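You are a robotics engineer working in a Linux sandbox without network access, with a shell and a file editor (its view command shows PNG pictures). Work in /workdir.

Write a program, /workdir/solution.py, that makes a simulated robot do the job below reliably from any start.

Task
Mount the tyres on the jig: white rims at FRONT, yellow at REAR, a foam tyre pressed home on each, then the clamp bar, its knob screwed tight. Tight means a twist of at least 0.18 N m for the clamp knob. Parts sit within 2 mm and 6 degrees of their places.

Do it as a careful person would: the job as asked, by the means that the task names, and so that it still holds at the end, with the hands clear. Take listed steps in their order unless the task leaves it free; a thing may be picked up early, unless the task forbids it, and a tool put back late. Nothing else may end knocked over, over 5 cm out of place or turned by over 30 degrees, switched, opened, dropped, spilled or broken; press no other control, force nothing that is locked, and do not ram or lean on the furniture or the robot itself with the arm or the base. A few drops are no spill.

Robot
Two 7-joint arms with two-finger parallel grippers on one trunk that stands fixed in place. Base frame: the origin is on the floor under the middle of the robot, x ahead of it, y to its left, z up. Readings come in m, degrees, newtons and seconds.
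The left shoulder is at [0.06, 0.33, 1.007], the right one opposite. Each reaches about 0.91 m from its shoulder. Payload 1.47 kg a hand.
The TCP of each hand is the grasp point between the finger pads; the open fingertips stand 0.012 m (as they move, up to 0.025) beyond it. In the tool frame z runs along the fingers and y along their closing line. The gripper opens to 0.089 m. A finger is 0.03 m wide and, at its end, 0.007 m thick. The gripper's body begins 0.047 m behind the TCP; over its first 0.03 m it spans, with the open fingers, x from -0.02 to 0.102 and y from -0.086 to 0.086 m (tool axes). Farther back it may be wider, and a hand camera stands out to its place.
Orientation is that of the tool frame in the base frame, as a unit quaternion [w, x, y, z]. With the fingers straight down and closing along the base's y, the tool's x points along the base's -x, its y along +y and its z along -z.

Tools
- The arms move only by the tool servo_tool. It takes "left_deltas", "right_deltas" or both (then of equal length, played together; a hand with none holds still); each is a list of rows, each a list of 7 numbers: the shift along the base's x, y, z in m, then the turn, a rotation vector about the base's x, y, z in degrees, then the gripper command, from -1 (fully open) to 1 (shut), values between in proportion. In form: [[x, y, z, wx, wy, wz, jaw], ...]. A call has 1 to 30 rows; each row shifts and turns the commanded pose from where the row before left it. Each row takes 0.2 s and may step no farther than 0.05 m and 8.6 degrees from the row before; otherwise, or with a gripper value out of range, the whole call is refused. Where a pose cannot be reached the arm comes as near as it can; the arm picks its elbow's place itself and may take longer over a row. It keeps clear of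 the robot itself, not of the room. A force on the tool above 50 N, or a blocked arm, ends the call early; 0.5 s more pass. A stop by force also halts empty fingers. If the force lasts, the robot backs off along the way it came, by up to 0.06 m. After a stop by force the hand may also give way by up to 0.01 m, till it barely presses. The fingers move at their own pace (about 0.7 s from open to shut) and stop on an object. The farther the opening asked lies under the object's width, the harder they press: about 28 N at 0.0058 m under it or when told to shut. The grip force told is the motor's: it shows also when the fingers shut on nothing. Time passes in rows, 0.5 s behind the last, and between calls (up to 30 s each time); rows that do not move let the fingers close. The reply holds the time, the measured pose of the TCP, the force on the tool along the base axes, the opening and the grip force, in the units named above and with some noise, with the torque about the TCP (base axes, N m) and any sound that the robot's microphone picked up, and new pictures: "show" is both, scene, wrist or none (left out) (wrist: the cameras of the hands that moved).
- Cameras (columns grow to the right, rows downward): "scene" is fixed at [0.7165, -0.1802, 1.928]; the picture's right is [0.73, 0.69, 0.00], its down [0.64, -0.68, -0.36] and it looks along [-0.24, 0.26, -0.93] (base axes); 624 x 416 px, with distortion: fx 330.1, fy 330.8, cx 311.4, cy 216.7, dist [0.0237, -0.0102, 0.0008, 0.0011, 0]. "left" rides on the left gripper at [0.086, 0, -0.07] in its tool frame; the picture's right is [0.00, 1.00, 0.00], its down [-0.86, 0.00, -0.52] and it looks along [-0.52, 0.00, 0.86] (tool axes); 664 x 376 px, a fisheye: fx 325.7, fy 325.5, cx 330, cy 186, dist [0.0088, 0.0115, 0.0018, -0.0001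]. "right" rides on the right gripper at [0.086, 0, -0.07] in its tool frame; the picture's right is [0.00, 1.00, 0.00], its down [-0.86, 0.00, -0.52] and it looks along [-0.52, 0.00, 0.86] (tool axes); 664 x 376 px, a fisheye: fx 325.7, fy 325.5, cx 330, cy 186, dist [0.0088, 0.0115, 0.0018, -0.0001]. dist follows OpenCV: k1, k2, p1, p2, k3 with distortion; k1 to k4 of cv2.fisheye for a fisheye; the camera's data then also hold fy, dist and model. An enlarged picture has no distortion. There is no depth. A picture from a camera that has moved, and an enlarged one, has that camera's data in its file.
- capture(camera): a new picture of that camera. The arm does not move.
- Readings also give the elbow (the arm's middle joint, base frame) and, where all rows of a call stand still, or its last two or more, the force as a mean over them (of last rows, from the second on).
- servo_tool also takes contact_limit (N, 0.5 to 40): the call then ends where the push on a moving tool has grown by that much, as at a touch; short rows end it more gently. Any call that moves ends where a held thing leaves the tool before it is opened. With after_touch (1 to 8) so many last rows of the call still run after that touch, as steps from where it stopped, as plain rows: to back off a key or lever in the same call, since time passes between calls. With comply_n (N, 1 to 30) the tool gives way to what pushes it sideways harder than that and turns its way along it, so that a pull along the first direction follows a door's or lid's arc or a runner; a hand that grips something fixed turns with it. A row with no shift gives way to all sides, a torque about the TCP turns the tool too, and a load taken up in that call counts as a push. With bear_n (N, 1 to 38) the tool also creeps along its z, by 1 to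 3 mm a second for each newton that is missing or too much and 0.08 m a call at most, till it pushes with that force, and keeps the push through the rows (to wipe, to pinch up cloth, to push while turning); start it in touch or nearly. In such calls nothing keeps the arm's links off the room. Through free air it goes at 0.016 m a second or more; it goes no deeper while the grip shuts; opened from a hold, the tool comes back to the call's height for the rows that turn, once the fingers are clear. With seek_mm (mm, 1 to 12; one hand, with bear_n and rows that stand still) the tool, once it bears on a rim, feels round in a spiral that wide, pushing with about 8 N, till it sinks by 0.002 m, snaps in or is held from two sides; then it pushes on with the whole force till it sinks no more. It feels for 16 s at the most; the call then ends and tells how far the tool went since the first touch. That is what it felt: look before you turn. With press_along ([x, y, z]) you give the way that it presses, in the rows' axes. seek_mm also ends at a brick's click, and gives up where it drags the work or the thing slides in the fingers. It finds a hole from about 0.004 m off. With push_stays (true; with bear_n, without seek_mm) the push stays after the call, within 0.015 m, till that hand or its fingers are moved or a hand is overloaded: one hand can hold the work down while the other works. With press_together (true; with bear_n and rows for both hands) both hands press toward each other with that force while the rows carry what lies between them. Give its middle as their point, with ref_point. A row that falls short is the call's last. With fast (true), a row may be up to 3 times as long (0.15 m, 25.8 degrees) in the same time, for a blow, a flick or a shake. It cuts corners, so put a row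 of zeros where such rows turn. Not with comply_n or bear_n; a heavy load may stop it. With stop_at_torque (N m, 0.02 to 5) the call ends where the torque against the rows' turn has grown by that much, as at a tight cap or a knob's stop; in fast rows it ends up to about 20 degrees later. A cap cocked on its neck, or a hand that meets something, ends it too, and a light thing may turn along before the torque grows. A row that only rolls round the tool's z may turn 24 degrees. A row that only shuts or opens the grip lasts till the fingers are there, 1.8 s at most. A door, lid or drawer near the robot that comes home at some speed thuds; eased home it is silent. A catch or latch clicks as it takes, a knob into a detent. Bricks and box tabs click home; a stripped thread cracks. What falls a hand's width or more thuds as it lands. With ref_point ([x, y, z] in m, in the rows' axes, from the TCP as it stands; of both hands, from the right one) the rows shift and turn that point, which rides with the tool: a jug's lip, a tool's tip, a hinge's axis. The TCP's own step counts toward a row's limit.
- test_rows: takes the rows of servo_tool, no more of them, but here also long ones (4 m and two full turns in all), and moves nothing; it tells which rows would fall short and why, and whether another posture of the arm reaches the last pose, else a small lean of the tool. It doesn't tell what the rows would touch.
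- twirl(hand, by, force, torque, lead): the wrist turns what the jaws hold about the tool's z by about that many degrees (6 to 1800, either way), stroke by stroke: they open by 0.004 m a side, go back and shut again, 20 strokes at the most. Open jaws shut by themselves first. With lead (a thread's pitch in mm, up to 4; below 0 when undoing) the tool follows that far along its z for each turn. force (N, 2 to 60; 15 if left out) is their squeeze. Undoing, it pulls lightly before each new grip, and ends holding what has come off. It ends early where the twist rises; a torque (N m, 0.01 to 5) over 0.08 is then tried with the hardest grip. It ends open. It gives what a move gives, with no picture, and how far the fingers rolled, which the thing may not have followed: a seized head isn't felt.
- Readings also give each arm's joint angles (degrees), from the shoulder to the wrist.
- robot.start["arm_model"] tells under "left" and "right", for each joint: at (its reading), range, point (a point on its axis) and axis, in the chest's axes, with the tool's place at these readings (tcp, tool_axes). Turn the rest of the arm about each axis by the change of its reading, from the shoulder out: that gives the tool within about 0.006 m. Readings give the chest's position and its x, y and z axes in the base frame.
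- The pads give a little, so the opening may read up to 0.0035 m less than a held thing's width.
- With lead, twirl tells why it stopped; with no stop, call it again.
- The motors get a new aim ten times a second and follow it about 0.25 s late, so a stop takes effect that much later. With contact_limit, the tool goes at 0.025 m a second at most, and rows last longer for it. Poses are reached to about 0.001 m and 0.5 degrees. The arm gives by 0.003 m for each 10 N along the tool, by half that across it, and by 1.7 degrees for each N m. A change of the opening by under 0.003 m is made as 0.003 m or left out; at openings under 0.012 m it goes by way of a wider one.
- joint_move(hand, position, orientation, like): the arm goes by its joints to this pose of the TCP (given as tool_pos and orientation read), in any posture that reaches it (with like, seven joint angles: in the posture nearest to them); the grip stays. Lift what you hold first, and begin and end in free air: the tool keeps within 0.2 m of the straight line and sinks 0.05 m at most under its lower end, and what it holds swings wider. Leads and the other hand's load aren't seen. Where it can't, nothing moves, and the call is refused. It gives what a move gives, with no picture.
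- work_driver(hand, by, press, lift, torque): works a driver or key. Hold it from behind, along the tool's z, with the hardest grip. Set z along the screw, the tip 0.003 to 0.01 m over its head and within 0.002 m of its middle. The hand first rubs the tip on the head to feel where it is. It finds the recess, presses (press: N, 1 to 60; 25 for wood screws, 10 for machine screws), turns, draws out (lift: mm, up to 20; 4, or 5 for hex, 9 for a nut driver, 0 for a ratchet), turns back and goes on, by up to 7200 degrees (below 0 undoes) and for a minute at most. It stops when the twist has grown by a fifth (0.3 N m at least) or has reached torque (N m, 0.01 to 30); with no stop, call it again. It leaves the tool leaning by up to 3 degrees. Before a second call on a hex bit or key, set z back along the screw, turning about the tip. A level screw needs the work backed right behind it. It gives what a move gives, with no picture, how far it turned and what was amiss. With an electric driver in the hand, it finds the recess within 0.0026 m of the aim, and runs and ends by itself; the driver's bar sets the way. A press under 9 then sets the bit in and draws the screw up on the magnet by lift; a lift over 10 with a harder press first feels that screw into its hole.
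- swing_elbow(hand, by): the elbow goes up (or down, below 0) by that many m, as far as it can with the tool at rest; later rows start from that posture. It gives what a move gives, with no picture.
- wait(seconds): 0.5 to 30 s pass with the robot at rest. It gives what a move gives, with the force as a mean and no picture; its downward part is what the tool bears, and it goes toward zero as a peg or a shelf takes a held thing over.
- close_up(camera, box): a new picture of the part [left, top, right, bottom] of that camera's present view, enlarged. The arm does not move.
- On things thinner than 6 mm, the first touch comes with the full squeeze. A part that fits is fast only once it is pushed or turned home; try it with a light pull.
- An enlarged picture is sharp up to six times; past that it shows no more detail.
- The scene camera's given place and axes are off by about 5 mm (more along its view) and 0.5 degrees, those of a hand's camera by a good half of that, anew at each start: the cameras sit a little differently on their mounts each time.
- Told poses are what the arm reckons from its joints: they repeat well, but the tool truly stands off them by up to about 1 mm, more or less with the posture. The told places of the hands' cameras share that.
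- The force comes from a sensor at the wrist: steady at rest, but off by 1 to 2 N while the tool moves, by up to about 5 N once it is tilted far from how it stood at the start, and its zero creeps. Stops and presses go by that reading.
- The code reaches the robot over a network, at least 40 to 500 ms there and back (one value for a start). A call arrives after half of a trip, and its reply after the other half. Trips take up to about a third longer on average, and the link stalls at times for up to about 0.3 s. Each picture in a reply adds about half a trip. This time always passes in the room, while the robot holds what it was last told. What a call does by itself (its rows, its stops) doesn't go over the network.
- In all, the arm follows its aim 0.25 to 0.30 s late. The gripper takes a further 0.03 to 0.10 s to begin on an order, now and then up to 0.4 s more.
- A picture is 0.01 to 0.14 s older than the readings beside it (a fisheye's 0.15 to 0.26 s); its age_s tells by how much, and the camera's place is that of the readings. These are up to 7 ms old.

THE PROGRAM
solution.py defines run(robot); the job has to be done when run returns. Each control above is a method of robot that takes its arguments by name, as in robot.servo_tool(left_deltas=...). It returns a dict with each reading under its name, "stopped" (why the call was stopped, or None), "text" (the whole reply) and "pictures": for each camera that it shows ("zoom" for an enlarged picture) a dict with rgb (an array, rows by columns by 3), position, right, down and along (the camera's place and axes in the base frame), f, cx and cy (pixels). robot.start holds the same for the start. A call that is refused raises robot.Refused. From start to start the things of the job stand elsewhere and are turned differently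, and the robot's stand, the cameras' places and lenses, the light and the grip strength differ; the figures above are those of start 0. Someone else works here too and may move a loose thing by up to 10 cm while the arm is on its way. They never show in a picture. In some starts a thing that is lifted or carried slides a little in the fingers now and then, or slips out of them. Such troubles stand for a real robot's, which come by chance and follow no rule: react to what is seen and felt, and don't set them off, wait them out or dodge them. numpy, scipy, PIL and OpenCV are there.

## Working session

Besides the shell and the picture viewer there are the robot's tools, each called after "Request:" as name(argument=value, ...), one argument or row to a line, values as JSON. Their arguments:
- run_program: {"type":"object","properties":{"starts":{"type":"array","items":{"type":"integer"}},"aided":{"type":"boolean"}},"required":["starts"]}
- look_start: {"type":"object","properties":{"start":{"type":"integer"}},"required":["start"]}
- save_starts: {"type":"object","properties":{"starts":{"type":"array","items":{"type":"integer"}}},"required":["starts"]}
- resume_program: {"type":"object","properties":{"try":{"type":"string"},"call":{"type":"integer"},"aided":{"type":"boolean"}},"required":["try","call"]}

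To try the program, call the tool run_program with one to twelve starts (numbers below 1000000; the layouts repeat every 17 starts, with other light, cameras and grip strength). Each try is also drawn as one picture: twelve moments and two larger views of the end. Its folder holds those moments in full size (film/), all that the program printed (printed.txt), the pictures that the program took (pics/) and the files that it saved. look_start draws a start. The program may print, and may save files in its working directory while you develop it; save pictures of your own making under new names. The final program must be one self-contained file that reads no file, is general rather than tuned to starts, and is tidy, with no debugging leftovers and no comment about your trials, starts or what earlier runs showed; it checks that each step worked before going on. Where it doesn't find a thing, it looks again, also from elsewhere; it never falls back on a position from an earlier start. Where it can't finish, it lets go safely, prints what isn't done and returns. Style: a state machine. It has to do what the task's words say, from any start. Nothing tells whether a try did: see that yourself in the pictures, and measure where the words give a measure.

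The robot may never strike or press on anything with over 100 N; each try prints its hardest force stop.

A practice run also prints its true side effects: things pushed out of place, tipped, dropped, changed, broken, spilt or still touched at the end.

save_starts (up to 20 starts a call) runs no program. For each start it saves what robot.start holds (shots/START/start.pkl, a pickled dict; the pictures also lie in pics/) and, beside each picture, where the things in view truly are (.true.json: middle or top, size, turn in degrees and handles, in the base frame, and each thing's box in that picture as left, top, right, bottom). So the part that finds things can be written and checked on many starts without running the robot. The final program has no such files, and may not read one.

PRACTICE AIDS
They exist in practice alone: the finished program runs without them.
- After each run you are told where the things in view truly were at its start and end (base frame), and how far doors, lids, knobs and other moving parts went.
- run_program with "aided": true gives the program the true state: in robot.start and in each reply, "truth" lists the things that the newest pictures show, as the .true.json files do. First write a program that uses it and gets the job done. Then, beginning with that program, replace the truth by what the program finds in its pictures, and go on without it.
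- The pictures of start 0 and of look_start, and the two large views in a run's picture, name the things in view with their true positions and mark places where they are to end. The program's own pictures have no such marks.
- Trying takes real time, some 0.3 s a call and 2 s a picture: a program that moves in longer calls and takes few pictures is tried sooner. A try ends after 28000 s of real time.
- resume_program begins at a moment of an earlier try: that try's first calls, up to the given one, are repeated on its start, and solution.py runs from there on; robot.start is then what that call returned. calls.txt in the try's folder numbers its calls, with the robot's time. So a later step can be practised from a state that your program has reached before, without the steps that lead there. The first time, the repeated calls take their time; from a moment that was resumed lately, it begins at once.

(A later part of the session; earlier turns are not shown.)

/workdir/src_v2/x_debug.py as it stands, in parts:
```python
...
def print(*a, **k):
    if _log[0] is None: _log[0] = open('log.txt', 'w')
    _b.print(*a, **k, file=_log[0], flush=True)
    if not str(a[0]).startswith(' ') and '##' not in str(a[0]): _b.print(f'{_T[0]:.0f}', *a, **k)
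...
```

Request:
run_program(
  starts=[136,137,138,139,140,141,142,143,144,145,146,147],
)

```text
start 136: the program ran to its end; ended at 576 s after 297 calls; force stops 0; side effects: none; picture: runs/032_start136/film.png
truly, at the start (base frame, m): white rim middle [0.728, 0.291, 0.833], turned -61.0 degrees; white rim middle [0.549, 0.392, 0.833], turned -36.0 degrees; yellow rim middle [0.699, 0.4, 0.833], turned -54.0 degrees; yellow rim middle [0.601, 0.232, 0.833], turned -20.0 degrees; clamp bar middle [0.53, 0.062, 0.825], turned -92.0 degrees; foam tyre middle [0.6, -0.137, 0.832], turned -97.0 degrees; foam tyre middle [0.545, -0.243, 0.832], turned -89.0 degrees; foam tyre middle [0.688, -0.162, 0.832], turned -82.0 degrees; foam tyre middle [0.683, -0.3, 0.832], turned -84.0 degrees; clamp knob middle [0.593, 0.076, 0.83], turned 35.0 degrees; red plug middle [0.615, -0.743, 0.826], turned -90.0 degrees; receiver cover middle [0.555, 0.673, 0.752], turned -85.0 degrees
truly, at the end (base frame, m): white rim middle [0.685, 0.126, 0.845], turned -30.0 degrees; white rim middle [0.685, 0.204, 0.845], turned -30.0 degrees; yellow rim middle [0.685, 0.034, 0.845], turned -90.0 degrees; yellow rim middle [0.685, -0.044, 0.845], turned -90.0 degrees; clamp bar middle [0.685, 0.08, 0.863], turned -90.0 degrees; foam tyre middle [0.685, 0.204, 0.846], turned -97.0 degrees; foam tyre middle [0.685, 0.126, 0.846], turned -88.0 degrees; foam tyre middle [0.685, -0.044, 0.846], turned -82.0 degrees; foam tyre middle [0.685, 0.034, 0.846], turned -85.0 degrees; clamp knob middle [0.685, 0.08, 0.878], turned -1.0 degrees
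truly, parts that move: charger start key slides from 0 (shut) to 2 (open) mm: -0 at the start, -0 to -0 on the way, -0 at the end; charger current dial turns from 0 (shut) to 90 (open) degrees: 0 at the start, 0 to 0 on the way, 0 at the end; front left steering knuckle turns from -18 (shut) to 18 (open) degrees: -0 at the start, -0 to -0 on the way, -0 at the end; front left suspension arm turns from 0 (shut) to 4 (open) degrees: -0 at the start, -0 to -0 on the way, -0 at the end; front right suspension arm turns from 0 (shut) to 4 (open) degrees: -0 at the start, -0 to -0 on the way, -0 at the end; front belt pulley turns from 0 (shut) to 360 (open) degrees: 1.4 at the start, 1.4 to 1.4 on the way, 1.4 at the end
All parts are mounted.

start 137: the program ran to its end; ended at 606 s after 292 calls; force stops 0; side effects: none; picture: runs/032_start137/film.png
truly, at the start (base frame, m): white rim middle [0.645, 0.335, 0.833], turned -88.0 degrees; white rim middle [0.534, 0.446, 0.833], turned -55.0 degrees; yellow rim middle [0.638, 0.464, 0.833], turned -84.0 degrees; yellow rim middle [0.549, 0.355, 0.833], turned -44.0 degrees; clamp bar middle [0.462, 0.13, 0.825], turned -90.0 degrees; foam tyre middle [0.558, -0.098, 0.832], turned -174.0 degrees; foam tyre middle [0.547, -0.23, 0.832], turned -76.0 degrees; foam tyre middle [0.671, -0.082, 0.832], turned -138.0 degrees; foam tyre middle [0.646, -0.213, 0.832], turned -102.0 degrees; clamp knob middle [0.687, 0.165, 0.83], turned -71.0 degrees
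truly, at the end (base frame, m): white rim middle [0.635, 0.254, 0.845], turned -90.0 degrees; white rim middle [0.635, 0.176, 0.845], turned -30.0 degrees; yellow rim middle [0.635, 0.006, 0.845], turned -90.0 degrees; yellow rim middle [0.635, 0.084, 0.845], turned -30.0 degrees; clamp bar middle [0.636, 0.131, 0.863], turned -90.0 degrees; foam tyre middle [0.635, 0.254, 0.846], turned -174.0 degrees; foam tyre middle [0.635, 0.176, 0.846], turned -76.0 degrees; foam tyre middle [0.635, 0.006, 0.846], turned -137.0 degrees; foam tyre middle [0.635, 0.084, 0.846], turned -102.0 degrees; clamp knob middle [0.635, 0.13, 0.878], turned 144.0 degrees; red plug middle [0.565, -0.693, 0.826], turned -90.0 degrees
truly, parts that move: charger current dial turns from 0 (shut) to 90 (open) degrees: 0 at the start, 0 to 0 on the way, 0 at the end; front left steering knuckle turns from -18 (shut) to 18 (open) degrees: -0 at the start, -0 to -0 on the way, -0 at the end; front left suspension arm turns from 0 (shut) to 4 (open) degrees: -0 at the start, -0 to -0 on the way, -0 at the end; front right suspension arm turns from 0 (shut) to 4 (open) degrees: -0 at the start, -0 to -0 on the way, -0 at the end; front left tie rod turns from -20 (shut) to 20 (open) degrees: 0 at the start, 0 to 0 on the way, 0 at the end; front belt pulley turns from 0 (shut) to 360 (open) degrees: 1.4 at the start, 1.4 to 1.4 on the way, 1.4 at the end; front right steering knuckle turns from -18 (shut) to 18 (open) degrees: -0 at the start, -0 to -0 on the way, -0 at the end
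All parts are mounted.

start 138: the program ran to its end; ended at 582 s after 299 calls; force stops 0; side effects: none; picture: runs/032_start138/film.png
truly, at the start (base frame, m): white rim middle [0.655, 0.282, 0.833], turned -73.0 degrees; white rim middle [0.532, 0.388, 0.833], turned -54.0 degrees; yellow rim middle [0.645, 0.368, 0.833], turned -77.0 degrees; yellow rim middle [0.561, 0.276, 0.833], turned -34.0 degrees; clamp bar middle [0.475, 0.083, 0.825], turned -91.0 degrees; foam tyre middle [0.525, -0.15, 0.832], turned 176.0 degrees; foam tyre middle [0.539, -0.241, 0.832], turned -97.0 degrees; foam tyre middle [0.627, -0.136, 0.832], turned -77.0 degrees; foam tyre middle [0.664, -0.277, 0.832], turned 157.0 degrees; clamp knob middle [0.557, 0.148, 0.83], turned -109.0 degrees
truly, at the end (base frame, m): white rim middle [0.635, 0.126, 0.845], turned -90.0 degrees; white rim middle [0.635, 0.204, 0.845], turned -30.0 degrees; yellow rim middle [0.635, -0.044, 0.845], turned -90.0 degrees; yellow rim middle [0.635, 0.034, 0.845], turned -30.0 degrees; clamp bar middle [0.636, 0.079, 0.863], turned -90.0 degrees; foam tyre middle [0.635, 0.204, 0.846], turned 176.0 degrees; foam tyre middle [0.635, 0.034, 0.846], turned -97.0 degrees; foam tyre middle [0.635, 0.126, 0.846], turned -100.0 degrees; foam tyre middle [0.635, -0.044, 0.846], turned 157.0 degrees; clamp knob middle [0.635, 0.08, 0.878], turned 145.0 degrees; receiver cover middle [0.505, 0.673, 0.752], turned -85.0 degrees
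truly, parts that move: charger start key slides from 0 (shut) to 2 (open) mm: -0 at the start, -0 to -0 on the way, -0 at the end; charger current dial turns from 0 (shut) to 90 (open) degrees: 0 at the start, 0 to 0 on the way, 0 at the end; front left suspension arm turns from 0 (shut) to 4 (open) degrees: -0 at the start, -0 to -0 on the way, -0 at the end; front right suspension arm turns from 0 (shut) to 4 (open) degrees: -0 at the start, -0 to -0 on the way, -0 at the end; front right steering knuckle turns from -18 (shut) to 18 (open) degrees: -0 at the start, -0 to -0 on the way, -0 at the end; front left steering knuckle turns from -18 (shut) to 18 (open) degrees: -0 at the start, -0 to -0 on the way, -0 at the end
All parts are mounted.

start 139: the program ran to its end; ended at 565 s after 297 calls; force stops 0; side effects: none; picture: runs/032_start139/film.png
truly, at the start (base frame, m): white rim middle [0.481, 0.198, 0.833], turned -97.0 degrees; white rim middle [0.618, 0.301, 0.833], turned -18.0 degrees; yellow rim middle [0.611, 0.438, 0.833], turned -55.0 degrees; yellow rim middle [0.466, 0.302, 0.833], turned -61.0 degrees; clamp bar middle [0.416, 0.056, 0.825], turned -89.0 degrees; foam tyre middle [0.487, -0.133, 0.832], turned -113.0 degrees; foam tyre middle [0.481, -0.276, 0.832], turned -123.0 degrees; foam tyre middle [0.617, -0.161, 0.832], turned -67.0 degrees; foam tyre middle [0.602, -0.287, 0.832], turned -85.0 degrees; clamp knob middle [0.479, 0.105, 0.83], turned 110.0 degrees
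truly, at the end (base frame, m): white rim middle [0.585, 0.204, 0.845], turned -90.0 degrees; white rim middle [0.585, 0.126, 0.845], turned -30.0 degrees; yellow rim middle [0.585, -0.044, 0.845], turned -30.0 degrees; yellow rim middle [0.585, 0.034, 0.845], turned -30.0 degrees; clamp bar middle [0.585, 0.08, 0.863], turned -90.0 degrees; foam tyre middle [0.585, 0.204, 0.846], turned -113.0 degrees; foam tyre middle [0.585, 0.126, 0.846], turned -123.0 degrees; foam tyre middle [0.585, -0.044, 0.846], turned -67.0 degrees; foam tyre middle [0.585, 0.034, 0.846], turned -85.0 degrees; clamp knob middle [0.585, 0.08, 0.878], turned 58.0 degrees; receiver cover middle [0.455, 0.673, 0.752], turned -85.0 degrees; red plug middle [0.515, -0.743, 0.826], turned -90.0 degrees
truly, parts that move: charger start key slides from 0 (shut) to 2 (open) mm: -0 at the start, -0 to -0 on the way, -0 at the end; charger current dial turns from 0 (shut) to 90 (open) degrees: 0 at the start, 0 to 0 on the way, 0 at the end; front left suspension arm turns from 0 (shut) to 4 (open) degrees: -0 at the start, -0 to -0 on the way, -0 at the end; front right suspension arm turns from 0 (shut) to 4 (open) degrees: -0 at the start, -0 to -0 on the way, -0 at the end; front right steering knuckle turns from -18 (shut) to 18 (open) degrees: -0 at the start, -0 to -0 on the way, -0 at the end; front left steering knuckle turns from -18 (shut) to 18 (open) degrees: -0 at the start, -0 to -0 on the way, -0 at the end
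All parts are mounted.

start 140: the program ran to its end; ended at 637 s after 321 calls; force stops 0; side effects: none; picture: runs/032_start140/film.png
truly, at the start (base frame, m): white rim middle [0.635, 0.333, 0.833], turned -66.0 degrees; white rim middle [0.542, 0.472, 0.833], turned -58.0 degrees; yellow rim middle [0.673, 0.442, 0.833], turned -103.0 degrees; yellow rim middle [0.503, 0.365, 0.833], turned -30.0 degrees; clamp bar middle [0.48, 0.124, 0.825], turned -94.0 degrees; foam tyre middle [0.48, -0.103, 0.832], turned -91.0 degrees; foam tyre middle [0.497, -0.237, 0.832], turned 31.0 degrees; foam tyre middle [0.6, -0.111, 0.832], turned -65.0 degrees; foam tyre middle [0.661, -0.208, 0.832], turned -103.0 degrees; clamp knob middle [0.55, 0.194, 0.83], turned -154.0 degrees
truly, at the end (base frame, m): white rim middle [0.635, 0.176, 0.845], turned -90.0 degrees; white rim middle [0.635, 0.254, 0.845], turned -30.0 degrees; yellow rim middle [0.635, 0.006, 0.845], turned -90.0 degrees; yellow rim middle [0.635, 0.084, 0.845], turned -30.0 degrees; clamp bar middle [0.635, 0.13, 0.863], turned -90.0 degrees; foam tyre middle [0.635, 0.254, 0.846], turned -91.0 degrees; foam tyre middle [0.635, 0.084, 0.846], turned 31.0 degrees; foam tyre middle [0.635, 0.176, 0.846], turned -65.0 degrees; foam tyre middle [0.635, 0.006, 0.846], turned -103.0 degrees; clamp knob middle [0.635, 0.13, 0.878], turned 173.0 degrees; red plug middle [0.565, -0.693, 0.826], turned -90.0 degrees
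truly, parts that move: charger start key slides from 0 (shut) to 2 (open) mm: -0 at the start, -0 to -0 on the way, -0 at the end; charger current dial turns from 0 (shut) to 90 (open) degrees: 0 at the start, 0 to 0 on the way, 0 at the end; front left suspension arm turns from 0 (shut) to 4 (open) degrees: -0 at the start, -0 to -0 on the way, -0 at the end; front right steering knuckle turns from -18 (shut) to 18 (open) degrees: -0 at the start, -0 to -0 on the way, -0 at the end; front right suspension arm turns from 0 (shut) to 4 (open) degrees: -0 at the start, -0 to -0 on the way, -0 at the end
GRASP: the fingers met something on the way to the clamp bar
CARRY: the clamp bar is not in the fingers as it was taken
All parts are mounted.

start 141: the program ran to its end; ended at 678 s after 357 calls; force stops 0; side effects: none; picture: runs/032_start141/film.png
truly, at the start (base frame, m): white rim middle [0.457, 0.034, 0.833], turned -102.0 degrees; white rim middle [0.411, 0.24, 0.833], turned -60.0 degrees; yellow rim middle [0.571, 0.237, 0.833], turned -97.0 degrees; yellow rim middle [0.415, 0.147, 0.833], turned -55.0 degrees; clamp bar middle [0.373, -0.078, 0.825], turned -90.0 degrees; foam tyre middle [0.413, -0.311, 0.832], turned -83.0 degrees; foam tyre middle [0.447, -0.441, 0.832], turned -89.0 degrees; foam tyre middle [0.498, -0.274, 0.832], turned -179.0 degrees; foam tyre middle [0.547, -0.439, 0.832], turned 156.0 degrees; clamp knob middle [0.446, -0.075, 0.83], turned -97.0 degrees; lid middle [0.72, 0.22, 0.983], turned -90.0 degrees; fuel bottle middle [0.72, 0.22, 0.904], turned -90.0 degrees; lid middle [0.78, 0.14, 0.903], turned -90.0 degrees
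truly, at the end (base frame, m): white rim middle [0.535, -0.024, 0.845], turned -150.0 degrees; white rim middle [0.535, 0.054, 0.845], turned -91.0 degrees; yellow rim middle [0.535, -0.194, 0.845], turned -90.0 degrees; yellow rim middle [0.535, -0.116, 0.845], turned -90.0 degrees; clamp bar middle [0.535, -0.07, 0.863], turned -90.0 degrees; foam tyre middle [0.535, 0.054, 0.846], turned -83.0 degrees; foam tyre middle [0.535, -0.024, 0.846], turned -89.0 degrees; foam tyre middle [0.535, -0.194, 0.846], turned -179.0 degrees; foam tyre middle [0.535, -0.116, 0.846], turned 152.0 degrees; clamp knob middle [0.535, -0.07, 0.878], turned -138.0 degrees; receiver cover middle [0.405, 0.523, 0.752], turned -85.0 degrees; hump battery middle [0.48, 0.523, 0.749], turned -84.0 degrees; radio receiver middle [0.415, 0.623, 0.748], turned -98.0 degrees; servo middle [0.565, 0.494, 0.762], turned -102.0 degrees; servo middle [0.565, 0.566, 0.762], turned -82.0 degrees
truly, parts that move: front left steering knuckle turns from -18 (shut) to 18 (open) degrees: -0 at the start, -0 to -0 on the way, -0 at the end; front left suspension arm turns from 0 (shut) to 4 (open) degrees: -0 at the start, -0 to -0 on the way, -0 at the end; front left tie rod turns from -20 (shut) to 20 (open) degrees: 0 at the start, 0 to 0 on the way, 0 at the end; front right suspension arm turns from 0 (shut) to 4 (open) degrees: -0 at the start, -0 to -0 on the way, -0 at the end; front belt pulley turns from 0 (shut) to 360 (open) degrees: 1.4 at the start, 1.4 to 1.4 on the way, 1.4 at the end; front right steering knuckle turns from -18 (shut) to 18 (open) degrees: -0 at the start, -0 to -0 on the way, -0 at the end
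CARRY: the right arm was stopped in row 7 (right hand): the held thing left the tool; the commanded pose is now the measured one
CHECK: the clamp bar is not seated
CARRY: the right arm was stopped in row 8 (right hand): the held thing left the tool; the commanded pose is now the measured one
All parts are mounted.

start 142: the program ran to its end; ended at 605 s after 302 calls; force stops 0; side effects: none; picture: runs/032_start142/film.png
truly, at the start (base frame, m): white rim middle [0.63, 0.196, 0.833], turned -84.0 degrees; white rim middle [0.507, 0.297, 0.833], turned -79.0 degrees; yellow rim middle [0.634, 0.33, 0.833], turned -40.0 degrees; yellow rim middle [0.545, 0.101, 0.833], turned -26.0 degrees; clamp bar middle [0.478, -0.025, 0.825], turned -88.0 degrees; foam tyre middle [0.517, -0.261, 0.832], turned -92.0 degrees; foam tyre middle [0.537, -0.361, 0.832], turned -72.0 degrees; foam tyre middle [0.68, -0.23, 0.832], turned -77.0 degrees; foam tyre middle [0.685, -0.351, 0.832], turned -91.0 degrees; clamp knob middle [0.554, -0.018, 0.83], turned -93.0 degrees
truly, at the end (base frame, m): white rim middle [0.635, 0.104, 0.845], turned -90.0 degrees; white rim middle [0.635, 0.026, 0.845], turned -90.0 degrees; yellow rim middle [0.635, -0.144, 0.845], turned -30.0 degrees; yellow rim middle [0.635, -0.066, 0.845], turned 30.0 degrees; clamp bar middle [0.635, -0.021, 0.863], turned -90.0 degrees; foam tyre middle [0.635, 0.104, 0.846], turned -91.0 degrees; foam tyre middle [0.635, 0.026, 0.846], turned -72.0 degrees; foam tyre middle [0.635, -0.066, 0.846], turned -77.0 degrees; foam tyre middle [0.635, -0.144, 0.846], turned -91.0 degrees; clamp knob middle [0.635, -0.02, 0.878], turned -143.0 degrees; receiver cover middle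 [0.505, 0.573, 0.752], turned -85.0 degrees; hump battery middle [0.58, 0.573, 0.749], turned -84.0 degrees
truly, parts that move: charger current dial turns from 0 (shut) to 90 (open) degrees: 0 at the start, 0 to 0 on the way, 0 at the end; front left steering knuckle turns from -18 (shut) to 18 (open) degrees: -0 at the start, -0 to -0 on the way, -0 at the end; front left suspension arm turns from 0 (shut) to 4 (open) degrees: -0 at the start, -0 to -0 on the way, -0 at the end; front right suspension arm turns from 0 (shut) to 4 (open) degrees: -0 at the start, -0 to -0 on the way, -0 at the end; front left tie rod turns from -20 (shut) to 20 (open) degrees: 0 at the start, 0 to 0 on the way, 0 at the end; front right steering knuckle turns from -18 (shut) to 18 (open) degrees: -0 at the start, -0 to -0 on the way, -0 at the end; front belt pulley turns from 0 (shut) to 360 (open) degrees: 1.4 at the start, 1.4 to 1.4 on the way, 1.4 at the end
GRASP: the white rim is not between the fingers
All parts are mounted.

start 143: the program ran to its end; ended at 731 s after 334 calls; force stops 0; side effects: none; picture: runs/032_start143/film.png
truly, at the start (base frame, m): white rim middle [0.633, 0.179, 0.833], turned -106.0 degrees; white rim middle [0.441, 0.297, 0.833], turned -60.0 degrees; yellow rim middle [0.614, 0.289, 0.833], turned -70.0 degrees; yellow rim middle [0.54, 0.201, 0.833], turned -23.0 degrees; clamp bar middle [0.427, 0.02, 0.825], turned -89.0 degrees; foam tyre middle [0.465, -0.258, 0.832], turned -90.0 degrees; foam tyre middle [0.493, -0.389, 0.832], turned -87.0 degrees; foam tyre middle [0.552, -0.238, 0.832], turned 104.0 degrees; foam tyre middle [0.575, -0.359, 0.832], turned -95.0 degrees; clamp knob middle [0.489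, 0.073, 0.83], turned -116.0 degrees; lid middle [0.77, 0.27, 0.983], turned -90.0 degrees
truly, at the end (base frame, m): white rim middle [0.585, 0.026, 0.845], turned -90.0 degrees; white rim middle [0.585, 0.104, 0.845], turned -90.0 degrees; yellow rim middle [0.585, -0.144, 0.845], turned -90.0 degrees; yellow rim middle [0.585, -0.066, 0.845], turned -30.0 degrees; clamp bar middle [0.585, -0.019, 0.863], turned -90.0 degrees; foam tyre middle [0.585, 0.104, 0.846], turned -82.0 degrees; foam tyre middle [0.585, -0.066, 0.846], turned -86.0 degrees; foam tyre middle [0.585, 0.026, 0.846], turned 104.0 degrees; foam tyre middle [0.585, -0.144, 0.846], turned -95.0 degrees; clamp knob middle [0.585, -0.02, 0.878], turned -156.0 degrees; receiver cover middle [0.455, 0.573, 0.752], turned -85.0 degrees; hump battery middle [0.53, 0.573, 0.749], turned -84.0 degrees; radio receiver middle [0.465, 0.673, 0.748], turned -98.0 degrees
truly, parts that move: charger current dial turns from 0 (shut) to 90 (open) degrees: 0 at the start, 0 to 0 on the way, 0 at the end; front left steering knuckle turns from -18 (shut) to 18 (open) degrees: -0 at the start, -0 to -0 on the way, -0 at the end; front left suspension arm turns from 0 (shut) to 4 (open) degrees: -0 at the start, -0 to -0 on the way, -0 at the end; front right suspension arm turns from 0 (shut) to 4 (open) degrees: -0 at the start, -0 to -0 on the way, -0 at the end; front right steering knuckle turns from -18 (shut) to 18 (open) degrees: -0 at the start, -0 to -0 on the way, -0 at the end
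CARRY: the left arm was stopped in row 15 (left hand): the held thing left the tool; the commanded pose is now the measured one
All parts are mounted.

start 144: the program ran to its end; ended at 639 s after 300 calls; force stops 0; side effects: none; picture: runs/032_start144/film.png
truly, at the start (base frame, m): white rim middle [0.604, 0.356, 0.833], turned -100.0 degrees; white rim middle [0.492, 0.456, 0.833], turned -74.0 degrees; yellow rim middle [0.606, 0.459, 0.833], turned -61.0 degrees; yellow rim middle [0.518, 0.333, 0.833], turned -40.0 degrees; clamp bar middle [0.419, 0.058, 0.825], turned -87.0 degrees; foam tyre middle [0.504, -0.117, 0.832], turned -82.0 degrees; foam tyre middle [0.5, -0.238, 0.832], turned -107.0 degrees; foam tyre middle [0.61, -0.077, 0.832], turned -53.0 degrees; foam tyre middle [0.625, -0.216, 0.832], turned -76.0 degrees; clamp knob middle [0.504, 0.024, 0.83], turned -62.0 degrees
truly, at the end (base frame, m): white rim middle [0.585, 0.176, 0.845], turned -90.0 degrees; white rim middle [0.585, 0.254, 0.845], turned -90.0 degrees; yellow rim middle [0.585, 0.006, 0.845], turned -29.0 degrees; yellow rim middle [0.585, 0.084, 0.845], turned -30.0 degrees; clamp bar middle [0.585, 0.13, 0.863], turned -90.0 degrees; foam tyre middle [0.585, 0.254, 0.846], turned -82.0 degrees; foam tyre middle [0.585, 0.084, 0.846], turned -108.0 degrees; foam tyre middle [0.585, 0.176, 0.846], turned -53.0 degrees; foam tyre middle [0.585, 0.006, 0.846], turned -76.0 degrees; clamp knob middle [0.585, 0.13, 0.878], turned -99.0 degrees; red plug middle [0.515, -0.693, 0.826], turned -90.0 degrees; receiver cover middle [0.455, 0.723, 0.752], turned -85.0 degrees
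truly, parts that move: charger start key slides from 0 (shut) to 2 (open) mm: -0 at the start, -0 to -0 on the way, -0 at the end; charger current dial turns from 0 (shut) to 90 (open) degrees: 0 at the start, 0 to 0 on the way, 0 at the end; front left steering knuckle turns from -18 (shut) to 18 (open) degrees: -0 at the start, -0 to -0 on the way, -0 at the end; front left suspension arm turns from 0 (shut) to 4 (open) degrees: -0 at the start, -0 to -0 on the way, -0 at the end; front right suspension arm turns from 0 (shut) to 4 (open) degrees: -0 at the start, -0 to -0 on the way, -0 at the end; front right steering knuckle turns from -18 (shut) to 18 (open) degrees: -0 at the start, -0 to -0 on the way, -0 at the end; front left tie rod turns from -20 (shut) to 20 (open) degrees: 0 at the start, 0 to 0 on the way, 0 at the end; front belt pulley turns from 0 (shut) to 360 (open) degrees: 1.4 at the start, 1.4 to 1.4 on the way, 1.4 at the end
All parts are mounted.

start 145: the program ran to its end; ended at 642 s after 322 calls; force stops 0; side effects: none; picture: runs/032_start145/film.png
truly, at the start (base frame, m): white rim middle [0.582, 0.209, 0.833], turned -81.0 degrees; white rim middle [0.481, 0.282, 0.833], turned -53.0 degrees; yellow rim middle [0.602, 0.328, 0.833], turned -68.0 degrees; yellow rim middle [0.49, 0.195, 0.833], turned -38.0 degrees; clamp bar middle [0.426, -0.034, 0.825], turned -87.0 degrees; foam tyre middle [0.504, -0.156, 0.832], turned -116.0 degrees; foam tyre middle [0.472, -0.301, 0.832], turned -121.0 degrees; foam tyre middle [0.627, -0.224, 0.832], turned -103.0 degrees; foam tyre middle [0.608, -0.325, 0.832], turned -61.0 degrees; clamp knob middle [0.509, 0.073, 0.83], turned -59.0 degrees; lid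 middle [0.77, 0.27, 0.983], turned -90.0 degrees
truly, at the end (base frame, m): white rim middle [0.585, 0.104, 0.845], turned -90.0 degrees; white rim middle [0.585, 0.026, 0.845], turned -90.0 degrees; yellow rim middle [0.585, -0.144, 0.845], turned -91.0 degrees; yellow rim middle [0.585, -0.066, 0.845], turned -30.0 degrees; clamp bar middle [0.585, -0.019, 0.863], turned -90.0 degrees; foam tyre middle [0.585, -0.144, 0.846], turned -56.0 degrees; foam tyre middle [0.585, -0.066, 0.846], turned -121.0 degrees; foam tyre middle [0.585, 0.026, 0.846], turned -106.0 degrees; foam tyre middle [0.585, 0.104, 0.846], turned -61.0 degrees; clamp knob middle [0.585, -0.02, 0.878], turned -174.0 degrees; receiver cover middle [0.455, 0.573, 0.752], turned -85.0 degrees; hump battery middle [0.53, 0.573, 0.749], turned -84.0 degrees; radio receiver middle [0.465, 0.673, 0.748], turned -98.0 degrees
truly, parts that move: charger start key slides from 0 (shut) to 2 (open) mm: -0 at the start, -0 to -0 on the way, -0 at the end; charger current dial turns from 0 (shut) to 90 (open) degrees: 0 at the start, 0 to 0 on the way, 0 at the end; front left steering knuckle turns from -18 (shut) to 18 (open) degrees: -0 at the start, -0 to -0 on the way, -0 at the end; front left suspension arm turns from 0 (shut) to 4 (open) degrees: -0 at the start, -0 to -0 on the way, -0 at the end; front right suspension arm turns from 0 (shut) to 4 (open) degrees: -0 at the start, -0 to -0 on the way, -0 at the end; front right steering knuckle turns from -18 (shut) to 18 (open) degrees: -0 at the start, -0 to -0 on the way, -0 at the end; front left tie rod turns from -20 (shut) to 20 (open) degrees: 0 at the start, 0 to 0 on the way, 0 at the end
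All parts are mounted.

start 146: the program ran to its end; ended at 641 s after 339 calls; force stops 0; side effects: none; picture: runs/032_start146/film.png
truly, at the start (base frame, m): white rim middle [0.757, 0.299, 0.833], turned -74.0 degrees; white rim middle [0.601, 0.386, 0.833], turned -38.0 degrees; yellow rim middle [0.761, 0.384, 0.833], turned -85.0 degrees; yellow rim middle [0.667, 0.282, 0.833], turned -56.0 degrees; clamp bar middle [0.594, 0.074, 0.825], turned -91.0 degrees; foam tyre middle [0.58, -0.147, 0.832], turned -90.0 degrees; foam tyre middle [0.597, -0.261, 0.832], turned -59.0 degrees; foam tyre middle [0.75, -0.168, 0.832], turned -94.0 degrees; foam tyre middle [0.742, -0.277, 0.832], turned -127.0 degrees; clamp knob middle [0.654, 0.137, 0.83], turned -126.0 degrees; red plug middle [0.665, -0.743, 0.826], turned -90.0 degrees
truly, at the end (base frame, m): white rim middle [0.735, 0.126, 0.845], turned -90.0 degrees; white rim middle [0.735, 0.204, 0.845], turned -30.0 degrees; yellow rim middle [0.735, -0.044, 0.845], turned -90.0 degrees; yellow rim middle [0.735, 0.034, 0.845], turned -30.0 degrees; clamp bar middle [0.735, 0.08, 0.863], turned -90.0 degrees; foam tyre middle [0.735, 0.204, 0.846], turned -90.0 degrees; foam tyre middle [0.735, 0.126, 0.846], turned -58.0 degrees; foam tyre middle [0.735, -0.044, 0.846], turned -94.0 degrees; foam tyre middle [0.735, 0.034, 0.846], turned -128.0 degrees; clamp knob middle [0.735, 0.08, 0.878], turned -139.0 degrees
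truly, parts that move: charger start key slides from 0 (shut) to 2 (open) mm: -0 at the start, -0 to -0 on the way, -0 at the end; charger current dial turns from 0 (shut) to 90 (open) degrees: 0 at the start, 0 to 0 on the way, 0 at the end; front left suspension arm turns from 0 (shut) to 4 (open) degrees: -0 at the start, -0 to -0 on the way, -0 at the end; front right suspension arm turns from 0 (shut) to 4 (open) degrees: -0 at the start, -0 to -0 on the way, -0 at the end; front belt pulley turns from 0 (shut) to 360 (open) degrees: 1.4 at the start, 1.4 to 1.4 on the way, 1.4 at the end; front right steering knuckle turns from -18 (shut) to 18 (open) degrees: -0 at the start, -0 to -0 on the way, -0 at the end
All parts are mounted.

start 147: the program ran to its end; ended at 619 s after 316 calls; force stops 0; side effects: none; picture: runs/032_start147/film.png
truly, at the start (base frame, m): white rim middle [0.69, 0.355, 0.833], turned -86.0 degrees; white rim middle [0.59, 0.433, 0.833], turned -57.0 degrees; yellow rim middle [0.689, 0.449, 0.833], turned -52.0 degrees; yellow rim middle [0.595, 0.338, 0.833], turned -45.0 degrees; clamp bar middle [0.524, 0.192, 0.825], turned -89.0 degrees; foam tyre middle [0.538, -0.111, 0.832], turned -77.0 degrees; foam tyre middle [0.581, -0.229, 0.832], turned -106.0 degrees; foam tyre middle [0.706, -0.075, 0.832], turned -59.0 degrees; foam tyre middle [0.685, -0.188, 0.832], turned -82.0 degrees; clamp knob middle [0.608, 0.105, 0.83], turned -81.0 degrees
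truly, at the end (base frame, m): white rim middle [0.685, 0.176, 0.845], turned -90.0 degrees; white rim middle [0.685, 0.254, 0.845], turned -30.0 degrees; yellow rim middle [0.685, 0.006, 0.845], turned -30.0 degrees; yellow rim middle [0.685, 0.084, 0.845], turned -29.0 degrees; clamp bar middle [0.685, 0.13, 0.863], turned -90.0 degrees; foam tyre middle [0.685, 0.254, 0.846], turned -77.0 degrees; foam tyre middle [0.685, 0.084, 0.846], turned -106.0 degrees; foam tyre middle [0.685, 0.176, 0.846], turned -66.0 degrees; foam tyre middle [0.685, 0.006, 0.846], turned -83.0 degrees; clamp knob middle [0.685, 0.13, 0.878], turned 176.0 degrees
truly, parts that move: charger start key slides from 0 (shut) to 2 (open) mm: -0 at the start, -0 to -0 on the way, -0 at the end; charger current dial turns from 0 (shut) to 90 (open) degrees: 0 at the start, 0 to 0 on the way, 0 at the end; front left steering knuckle turns from -18 (shut) to 18 (open) degrees: -0 at the start, -0 to -0 on the way, -0 at the end; front left suspension arm turns from 0 (shut) to 4 (open) degrees: -0 at the start, -0 to -0 on the way, -0 at the end; front right suspension arm turns from 0 (shut) to 4 (open) degrees: -0 at the start, -0 to -0 on the way, -0 at the end
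CARRY: the right arm was stopped in row 9 (right hand): the held thing left the tool; the commanded pose is now the measured one
All parts are mounted.
```

```bash
cd /workdir && for s in 140 141 142 143 146; do echo == $s; ls runs/032_start$s/pics | grep png | wc -l; python3 - <<E
import re
L=[l.split() for l in open('runs/032_start$s/calls.txt') if l.strip()]
print(' '.join(f'{l[0]}@{float(l[1]):.0f}' for l in L if l[-1]=='close_up'))
E
done; ls runs/032_start141/pics | head -5; cat runs/032_start141/pics/$(ls runs/032_start141/pics | grep json | tail -1) | tr -d ' \n' | cut -c1-500
```

```text
== 140
76
3@5 5@9 7@11 9@15 11@19 13@21 15@26 20@37 22@40 24@44 26@47 28@50 30@55 32@58 36@67 38@71 40@78 43@85 47@93 49@94 55@103 57@105 61@113 65@121 67@123 74@133 76@140 79@146 83@155 85@156 90@164 92@167 95@173 99@182 101@184 108@194 110@202 113@208 117@216 119@218 127@231 129@235 132@241 136@250 138@252 146@264 151@274 154@280 158@289 160@291 171@307 173@310 176@316 180@324 182@326 191@339 196@350 202@360 205@366 209@373 217@386 219@390 221@393 223@397 226@404 230@411 232@412 240@423 245@437 248@443 252@450 254@452 318@632
== 141
87
3@5 5@10 7@13 9@17 11@20 13@23 15@27 20@37 22@39 24@43 26@46 28@49 30@53 32@56 34@61 38@69 40@75 43@80 47@88 49@89 54@96 56@100 59@106 63@113 65@114 71@122 73@128 76@134 80@142 82@143 91@155 96@167 99@173 103@182 105@184 110@191 112@198 115@204 119@212 121@213 129@224 134@239 137@245 141@253 143@255 151@266 153@273 156@278 166@298 168@300 170@303 172@313 175@318 179@326 181@328 190@341 192@343 195@349 199@356 201@357 208@368 210@371 213@376 217@383 219@384 226@393 231@402 233@405 235@408 237@412 240@417 247@430 249@433 251@436 255@449 258@453 262@459 264@460 273@471 278@482 281@487 285@494 287@495 354@672
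== 142
72
3@6 5@10 7@12 9@16 11@20 13@22 15@27 20@38 22@40 24@44 26@48 28@50 30@55 32@58 34@63 38@72 40@78 43@84 47@89 49@93 52@99 56@106 58@108 63@115 65@119 68@125 72@133 74@134 79@142 84@154 87@161 91@168 93@170 99@178 104@189 107@195 111@204 113@206 120@216 122@220 125@226 129@234 131@236 140@249 145@261 148@266 152@275 154@277 163@290 165@297 168@303 172@312 174@314 183@327 185@331 188@337 192@345 194@347 203@361 208@374 211@381 215@387 217@389 223@398 225@400 228@406 232@413 234@414 299@598
== 143
77
3@6 5@11 7@14 9@18 11@23 13@26 15@31 20@42 22@45 24@49 26@54 28@56 30@62 32@66 34@70 38@80 40@85 43@92 47@101 49@103 55@113 57@116 60@123 64@133 66@135 75@149 77@157 80@164 90@187 92@190 94@194 96@207 99@213 103@219 105@221 111@231 116@242 119@249 123@259 125@261 131@271 136@285 138@288 140@292 143@298 147@307 149@310 158@325 160@329 163@336 167@345 169@347 178@362 180@369 183@376 187@385 189@387 197@401 199@405 202@412 206@420 208@423 217@438 219@442 222@448 226@456 228@458 237@470 244@481 249@496 252@503 256@511 258@513 331@722
== 146
69
3@8 5@12 7@15 9@18 11@22 13@25 15@29 20@40 22@43 24@47 26@50 28@53 30@58 32@61 36@70 38@75 40@82 43@88 47@95 49@97 56@107 58@109 61@116 65@123 67@125 74@134 76@138 79@144 83@152 85@153 92@163 94@167 97@173 101@182 103@184 108@192 110@197 113@203 117@211 119@213 131@230 133@235 136@241 140@250 142@251 151@265 156@276 159@282 163@290 165@292 175@306 177@310 180@315 184@322 186@324 198@341 203@352 206@358 210@364 212@366 219@376 221@378 224@384 228@391 230@393 336@635
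000_left.json
000_left.png
000_right.json
000_right.png
000_scene.json
{"position":[0.6157,-0.0989,1.0052],"right":[-0.3451,-0.9381,-0.0294],"down":[-0.8109,0.2823,0.5126],"along":[-0.4726,0.2007,-0.8581],"f":447.6,"cx":327.2,"cy":327.2,"age_s":0.216}
```

View /workdir/runs/032_start141/film.png

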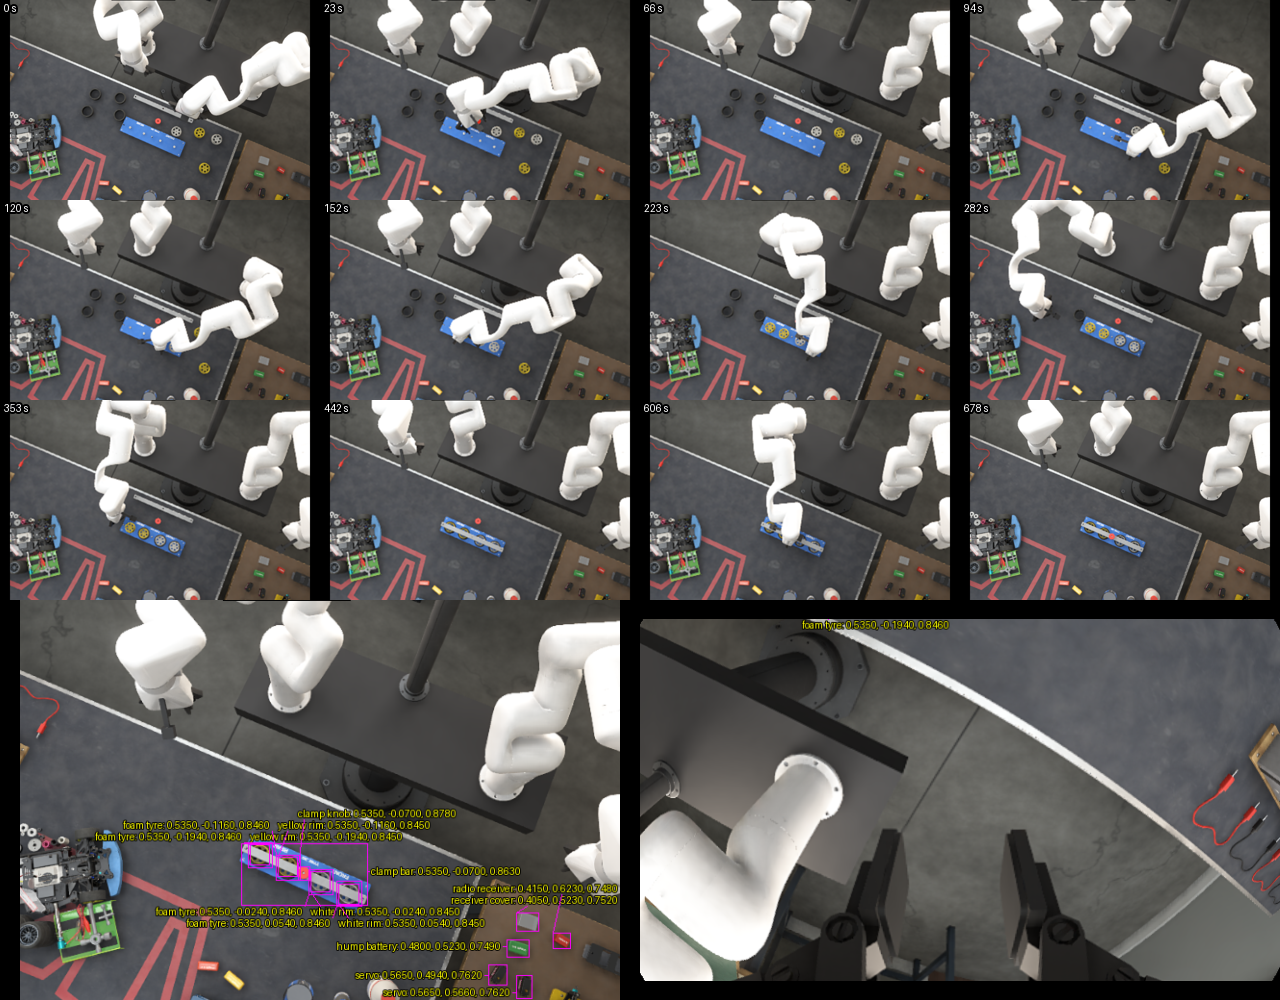

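```bash
cd /workdir && ls runs/032_start141/pics | grep png | tail -3 && python3 - <<'E'
import glob, cv2, numpy as np
def row(s, calls):
    L=[l.split() for l in open(f'runs/032_start{s}/calls.txt') if l.strip()]
    cu=[int(l[0]) for l in L if l[-1]=='close_up']; T={int(l[0]):float(l[1]) for l in L}
    P=[p for p in sorted(glob.glob(f'runs/032_start{s}/pics/*.png')) if '/000_' not in p]
    assert len(P)==len(cu),(len(P),len(cu))
    out=[]
    for c in calls:
        im=cv2.resize(cv2.imread(P[cu.index(c)]),(260,260),interpolation=cv2.INTER_AREA)
        cv2.putText(im,f'{s} #{c} {T[c]:.0f}s',(4,18),0,0.55,(0,255,255),2); out.append(im)
    return np.hstack(out)
cv2.imwrite('v/trouble032.png',np.vstack([
 row(140,[205,209,217,219,223,226,230]),
 row(141,[156,168,226,233,240,249,273]),
 row(143,[125,131,136,138,140,143,147]),
 row(146,[186,198,203,206,210,212,219]),
 row(142,[43,47,49,52,56,58,63])]))
E
```

```text
327_zoom.png
329_zoom.png
401_zoom.png
```

View /workdir/v/trouble032.png

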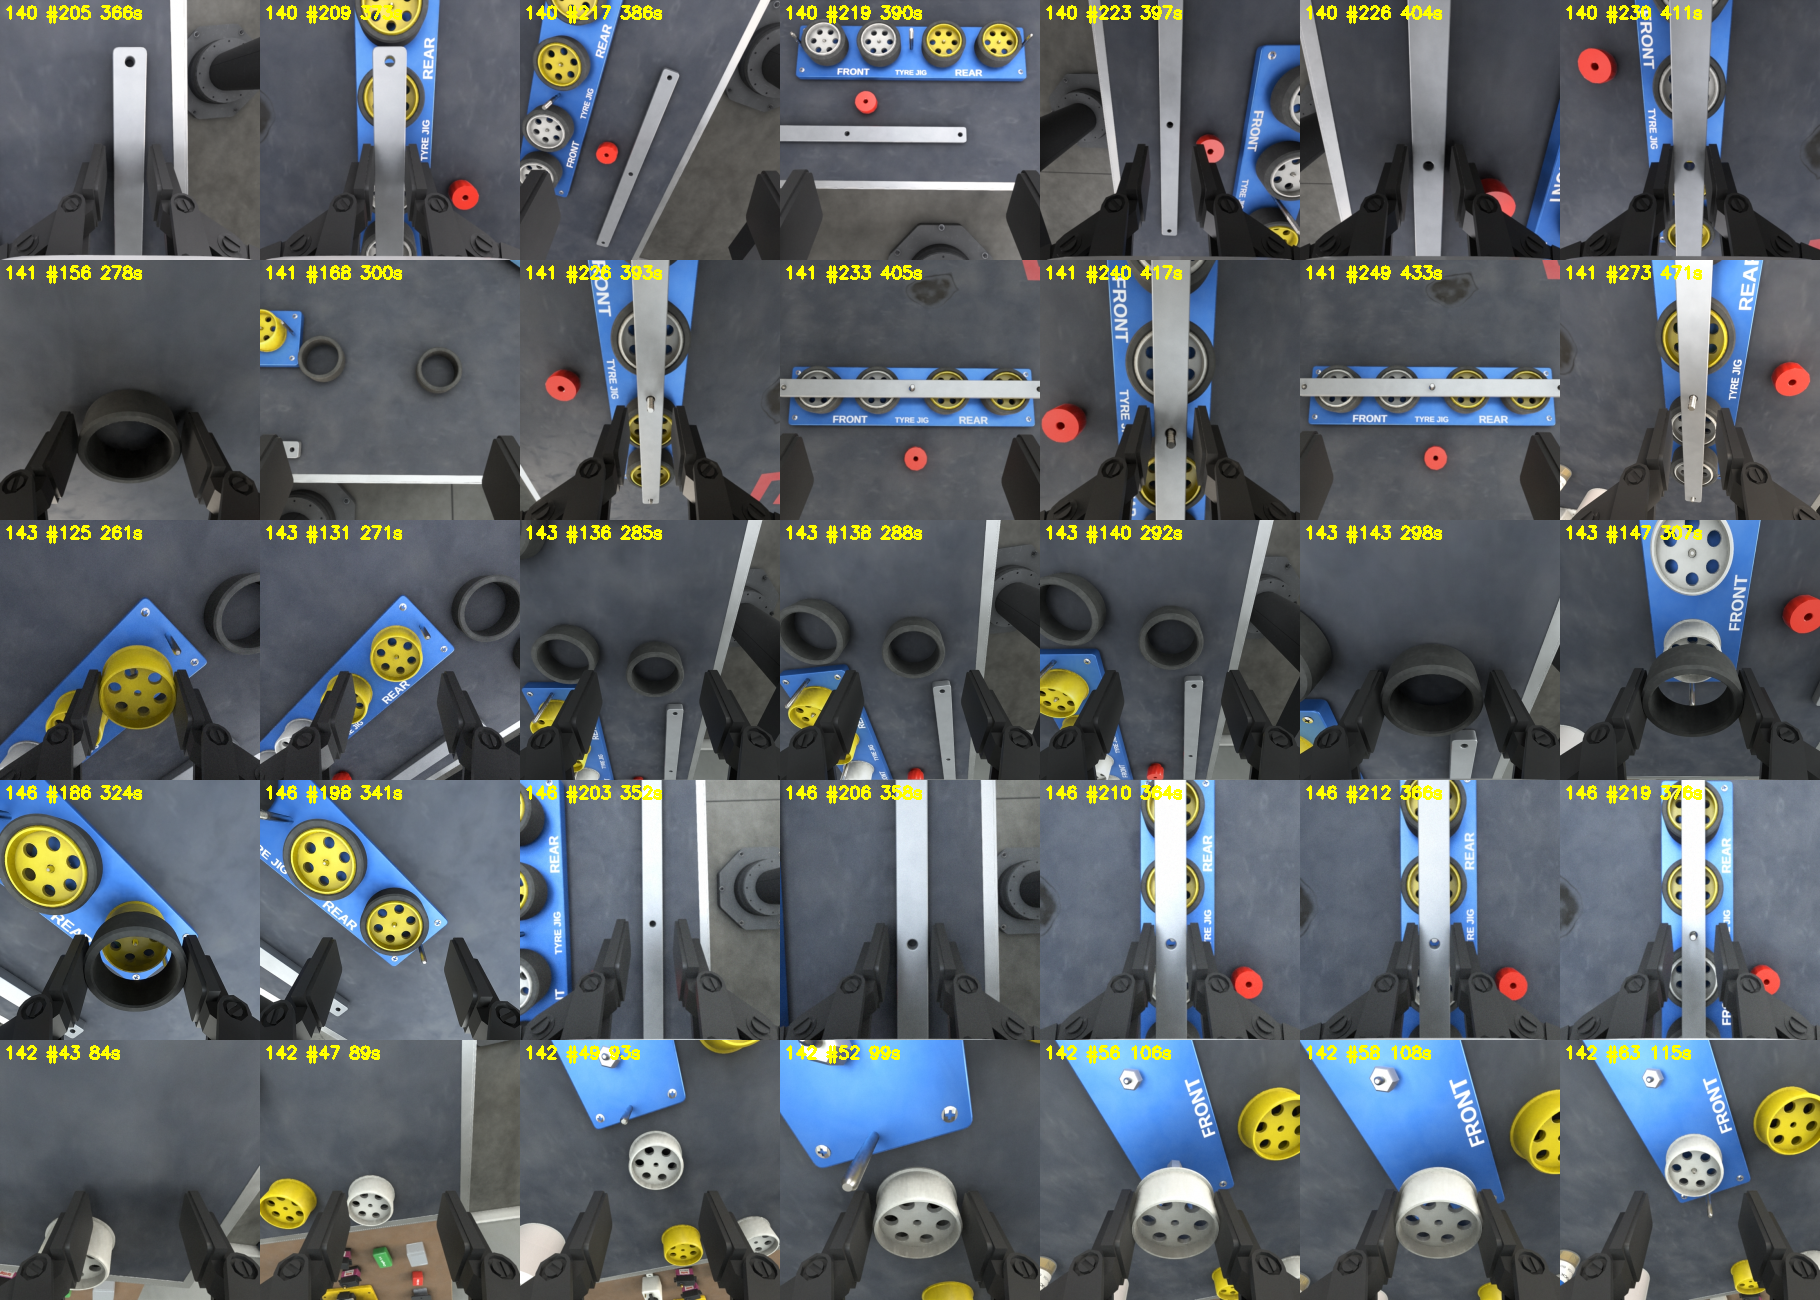

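```bash
cd /workdir && grep -c . runs/032_start14[3-7]/printed.txt && cat rp.py && python3 - <<'E'
import glob, cv2, numpy as np
def calls(s):
    L=[l.split() for l in open(f'runs/032_start{s}/calls.txt') if l.strip()]
    return [int(l[0]) for l in L if l[-1]=='close_up'], {int(l[0]):float(l[1]) for l in L}
def row(s, cs):
    cu,T=calls(s)
    P=[p for p in sorted(glob.glob(f'runs/032_start{s}/pics/*.png')) if '/000_' not in p]
    out=[]
    for c in cs:
        im=cv2.resize(cv2.imread(P[cu.index(c)]),(240,240),interpolation=cv2.INTER_AREA)
        cv2.putText(im,f'{s} #{c} {T[c]:.0f}s',(4,18),0,0.55,(0,255,255),2); out.append(im)
    return np.hstack(out)
cu,T=calls(147)
k=[i for i in range(16,len(cu)-3) if cu[i+1]-cu[i]==2 and cu[i+2]-cu[i+1]==2 and cu[i]-cu[i-1]>5]
print(k,[cu[i] for i in k])
i=k[0]
cu0,_=calls(140); j=cu0.index(191)
cv2.imwrite('v/trouble032b.png',np.vstack([row(143,[80,90,92,96,99]),row(147,[cu[i-1],cu[i],cu[i+1],cu[i+3],cu[i+4]]),row(140,cu0[j:j+5])]))
E
```

```text
runs/032_start143/printed.txt:2
runs/032_start144/printed.txt:1
runs/032_start145/printed.txt:1
runs/032_start146/printed.txt:1
runs/032_start147/printed.txt:2
import json,glob,numpy as np,cv2,sys,importlib.util,subprocess
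src=''.join(open(f'/workdir/src/{f}.py').read() for f in 'a_head b_things c_view d_parts e_arm f_plan g_job'.split())
exec(compile(src,'src','exec'))
np.set_printoptions(precision=2,suppress=True,linewidth=180)
def pics(run): return sorted(glob.glob(f'/workdir/runs/{run}/pics/*_zoom.png'))
def load(p):
    d=json.load(open(p[:-4]+'.json')); d['rgb']=cv2.imread(p)[...,::-1]; return View(d)
[48] [166]
```

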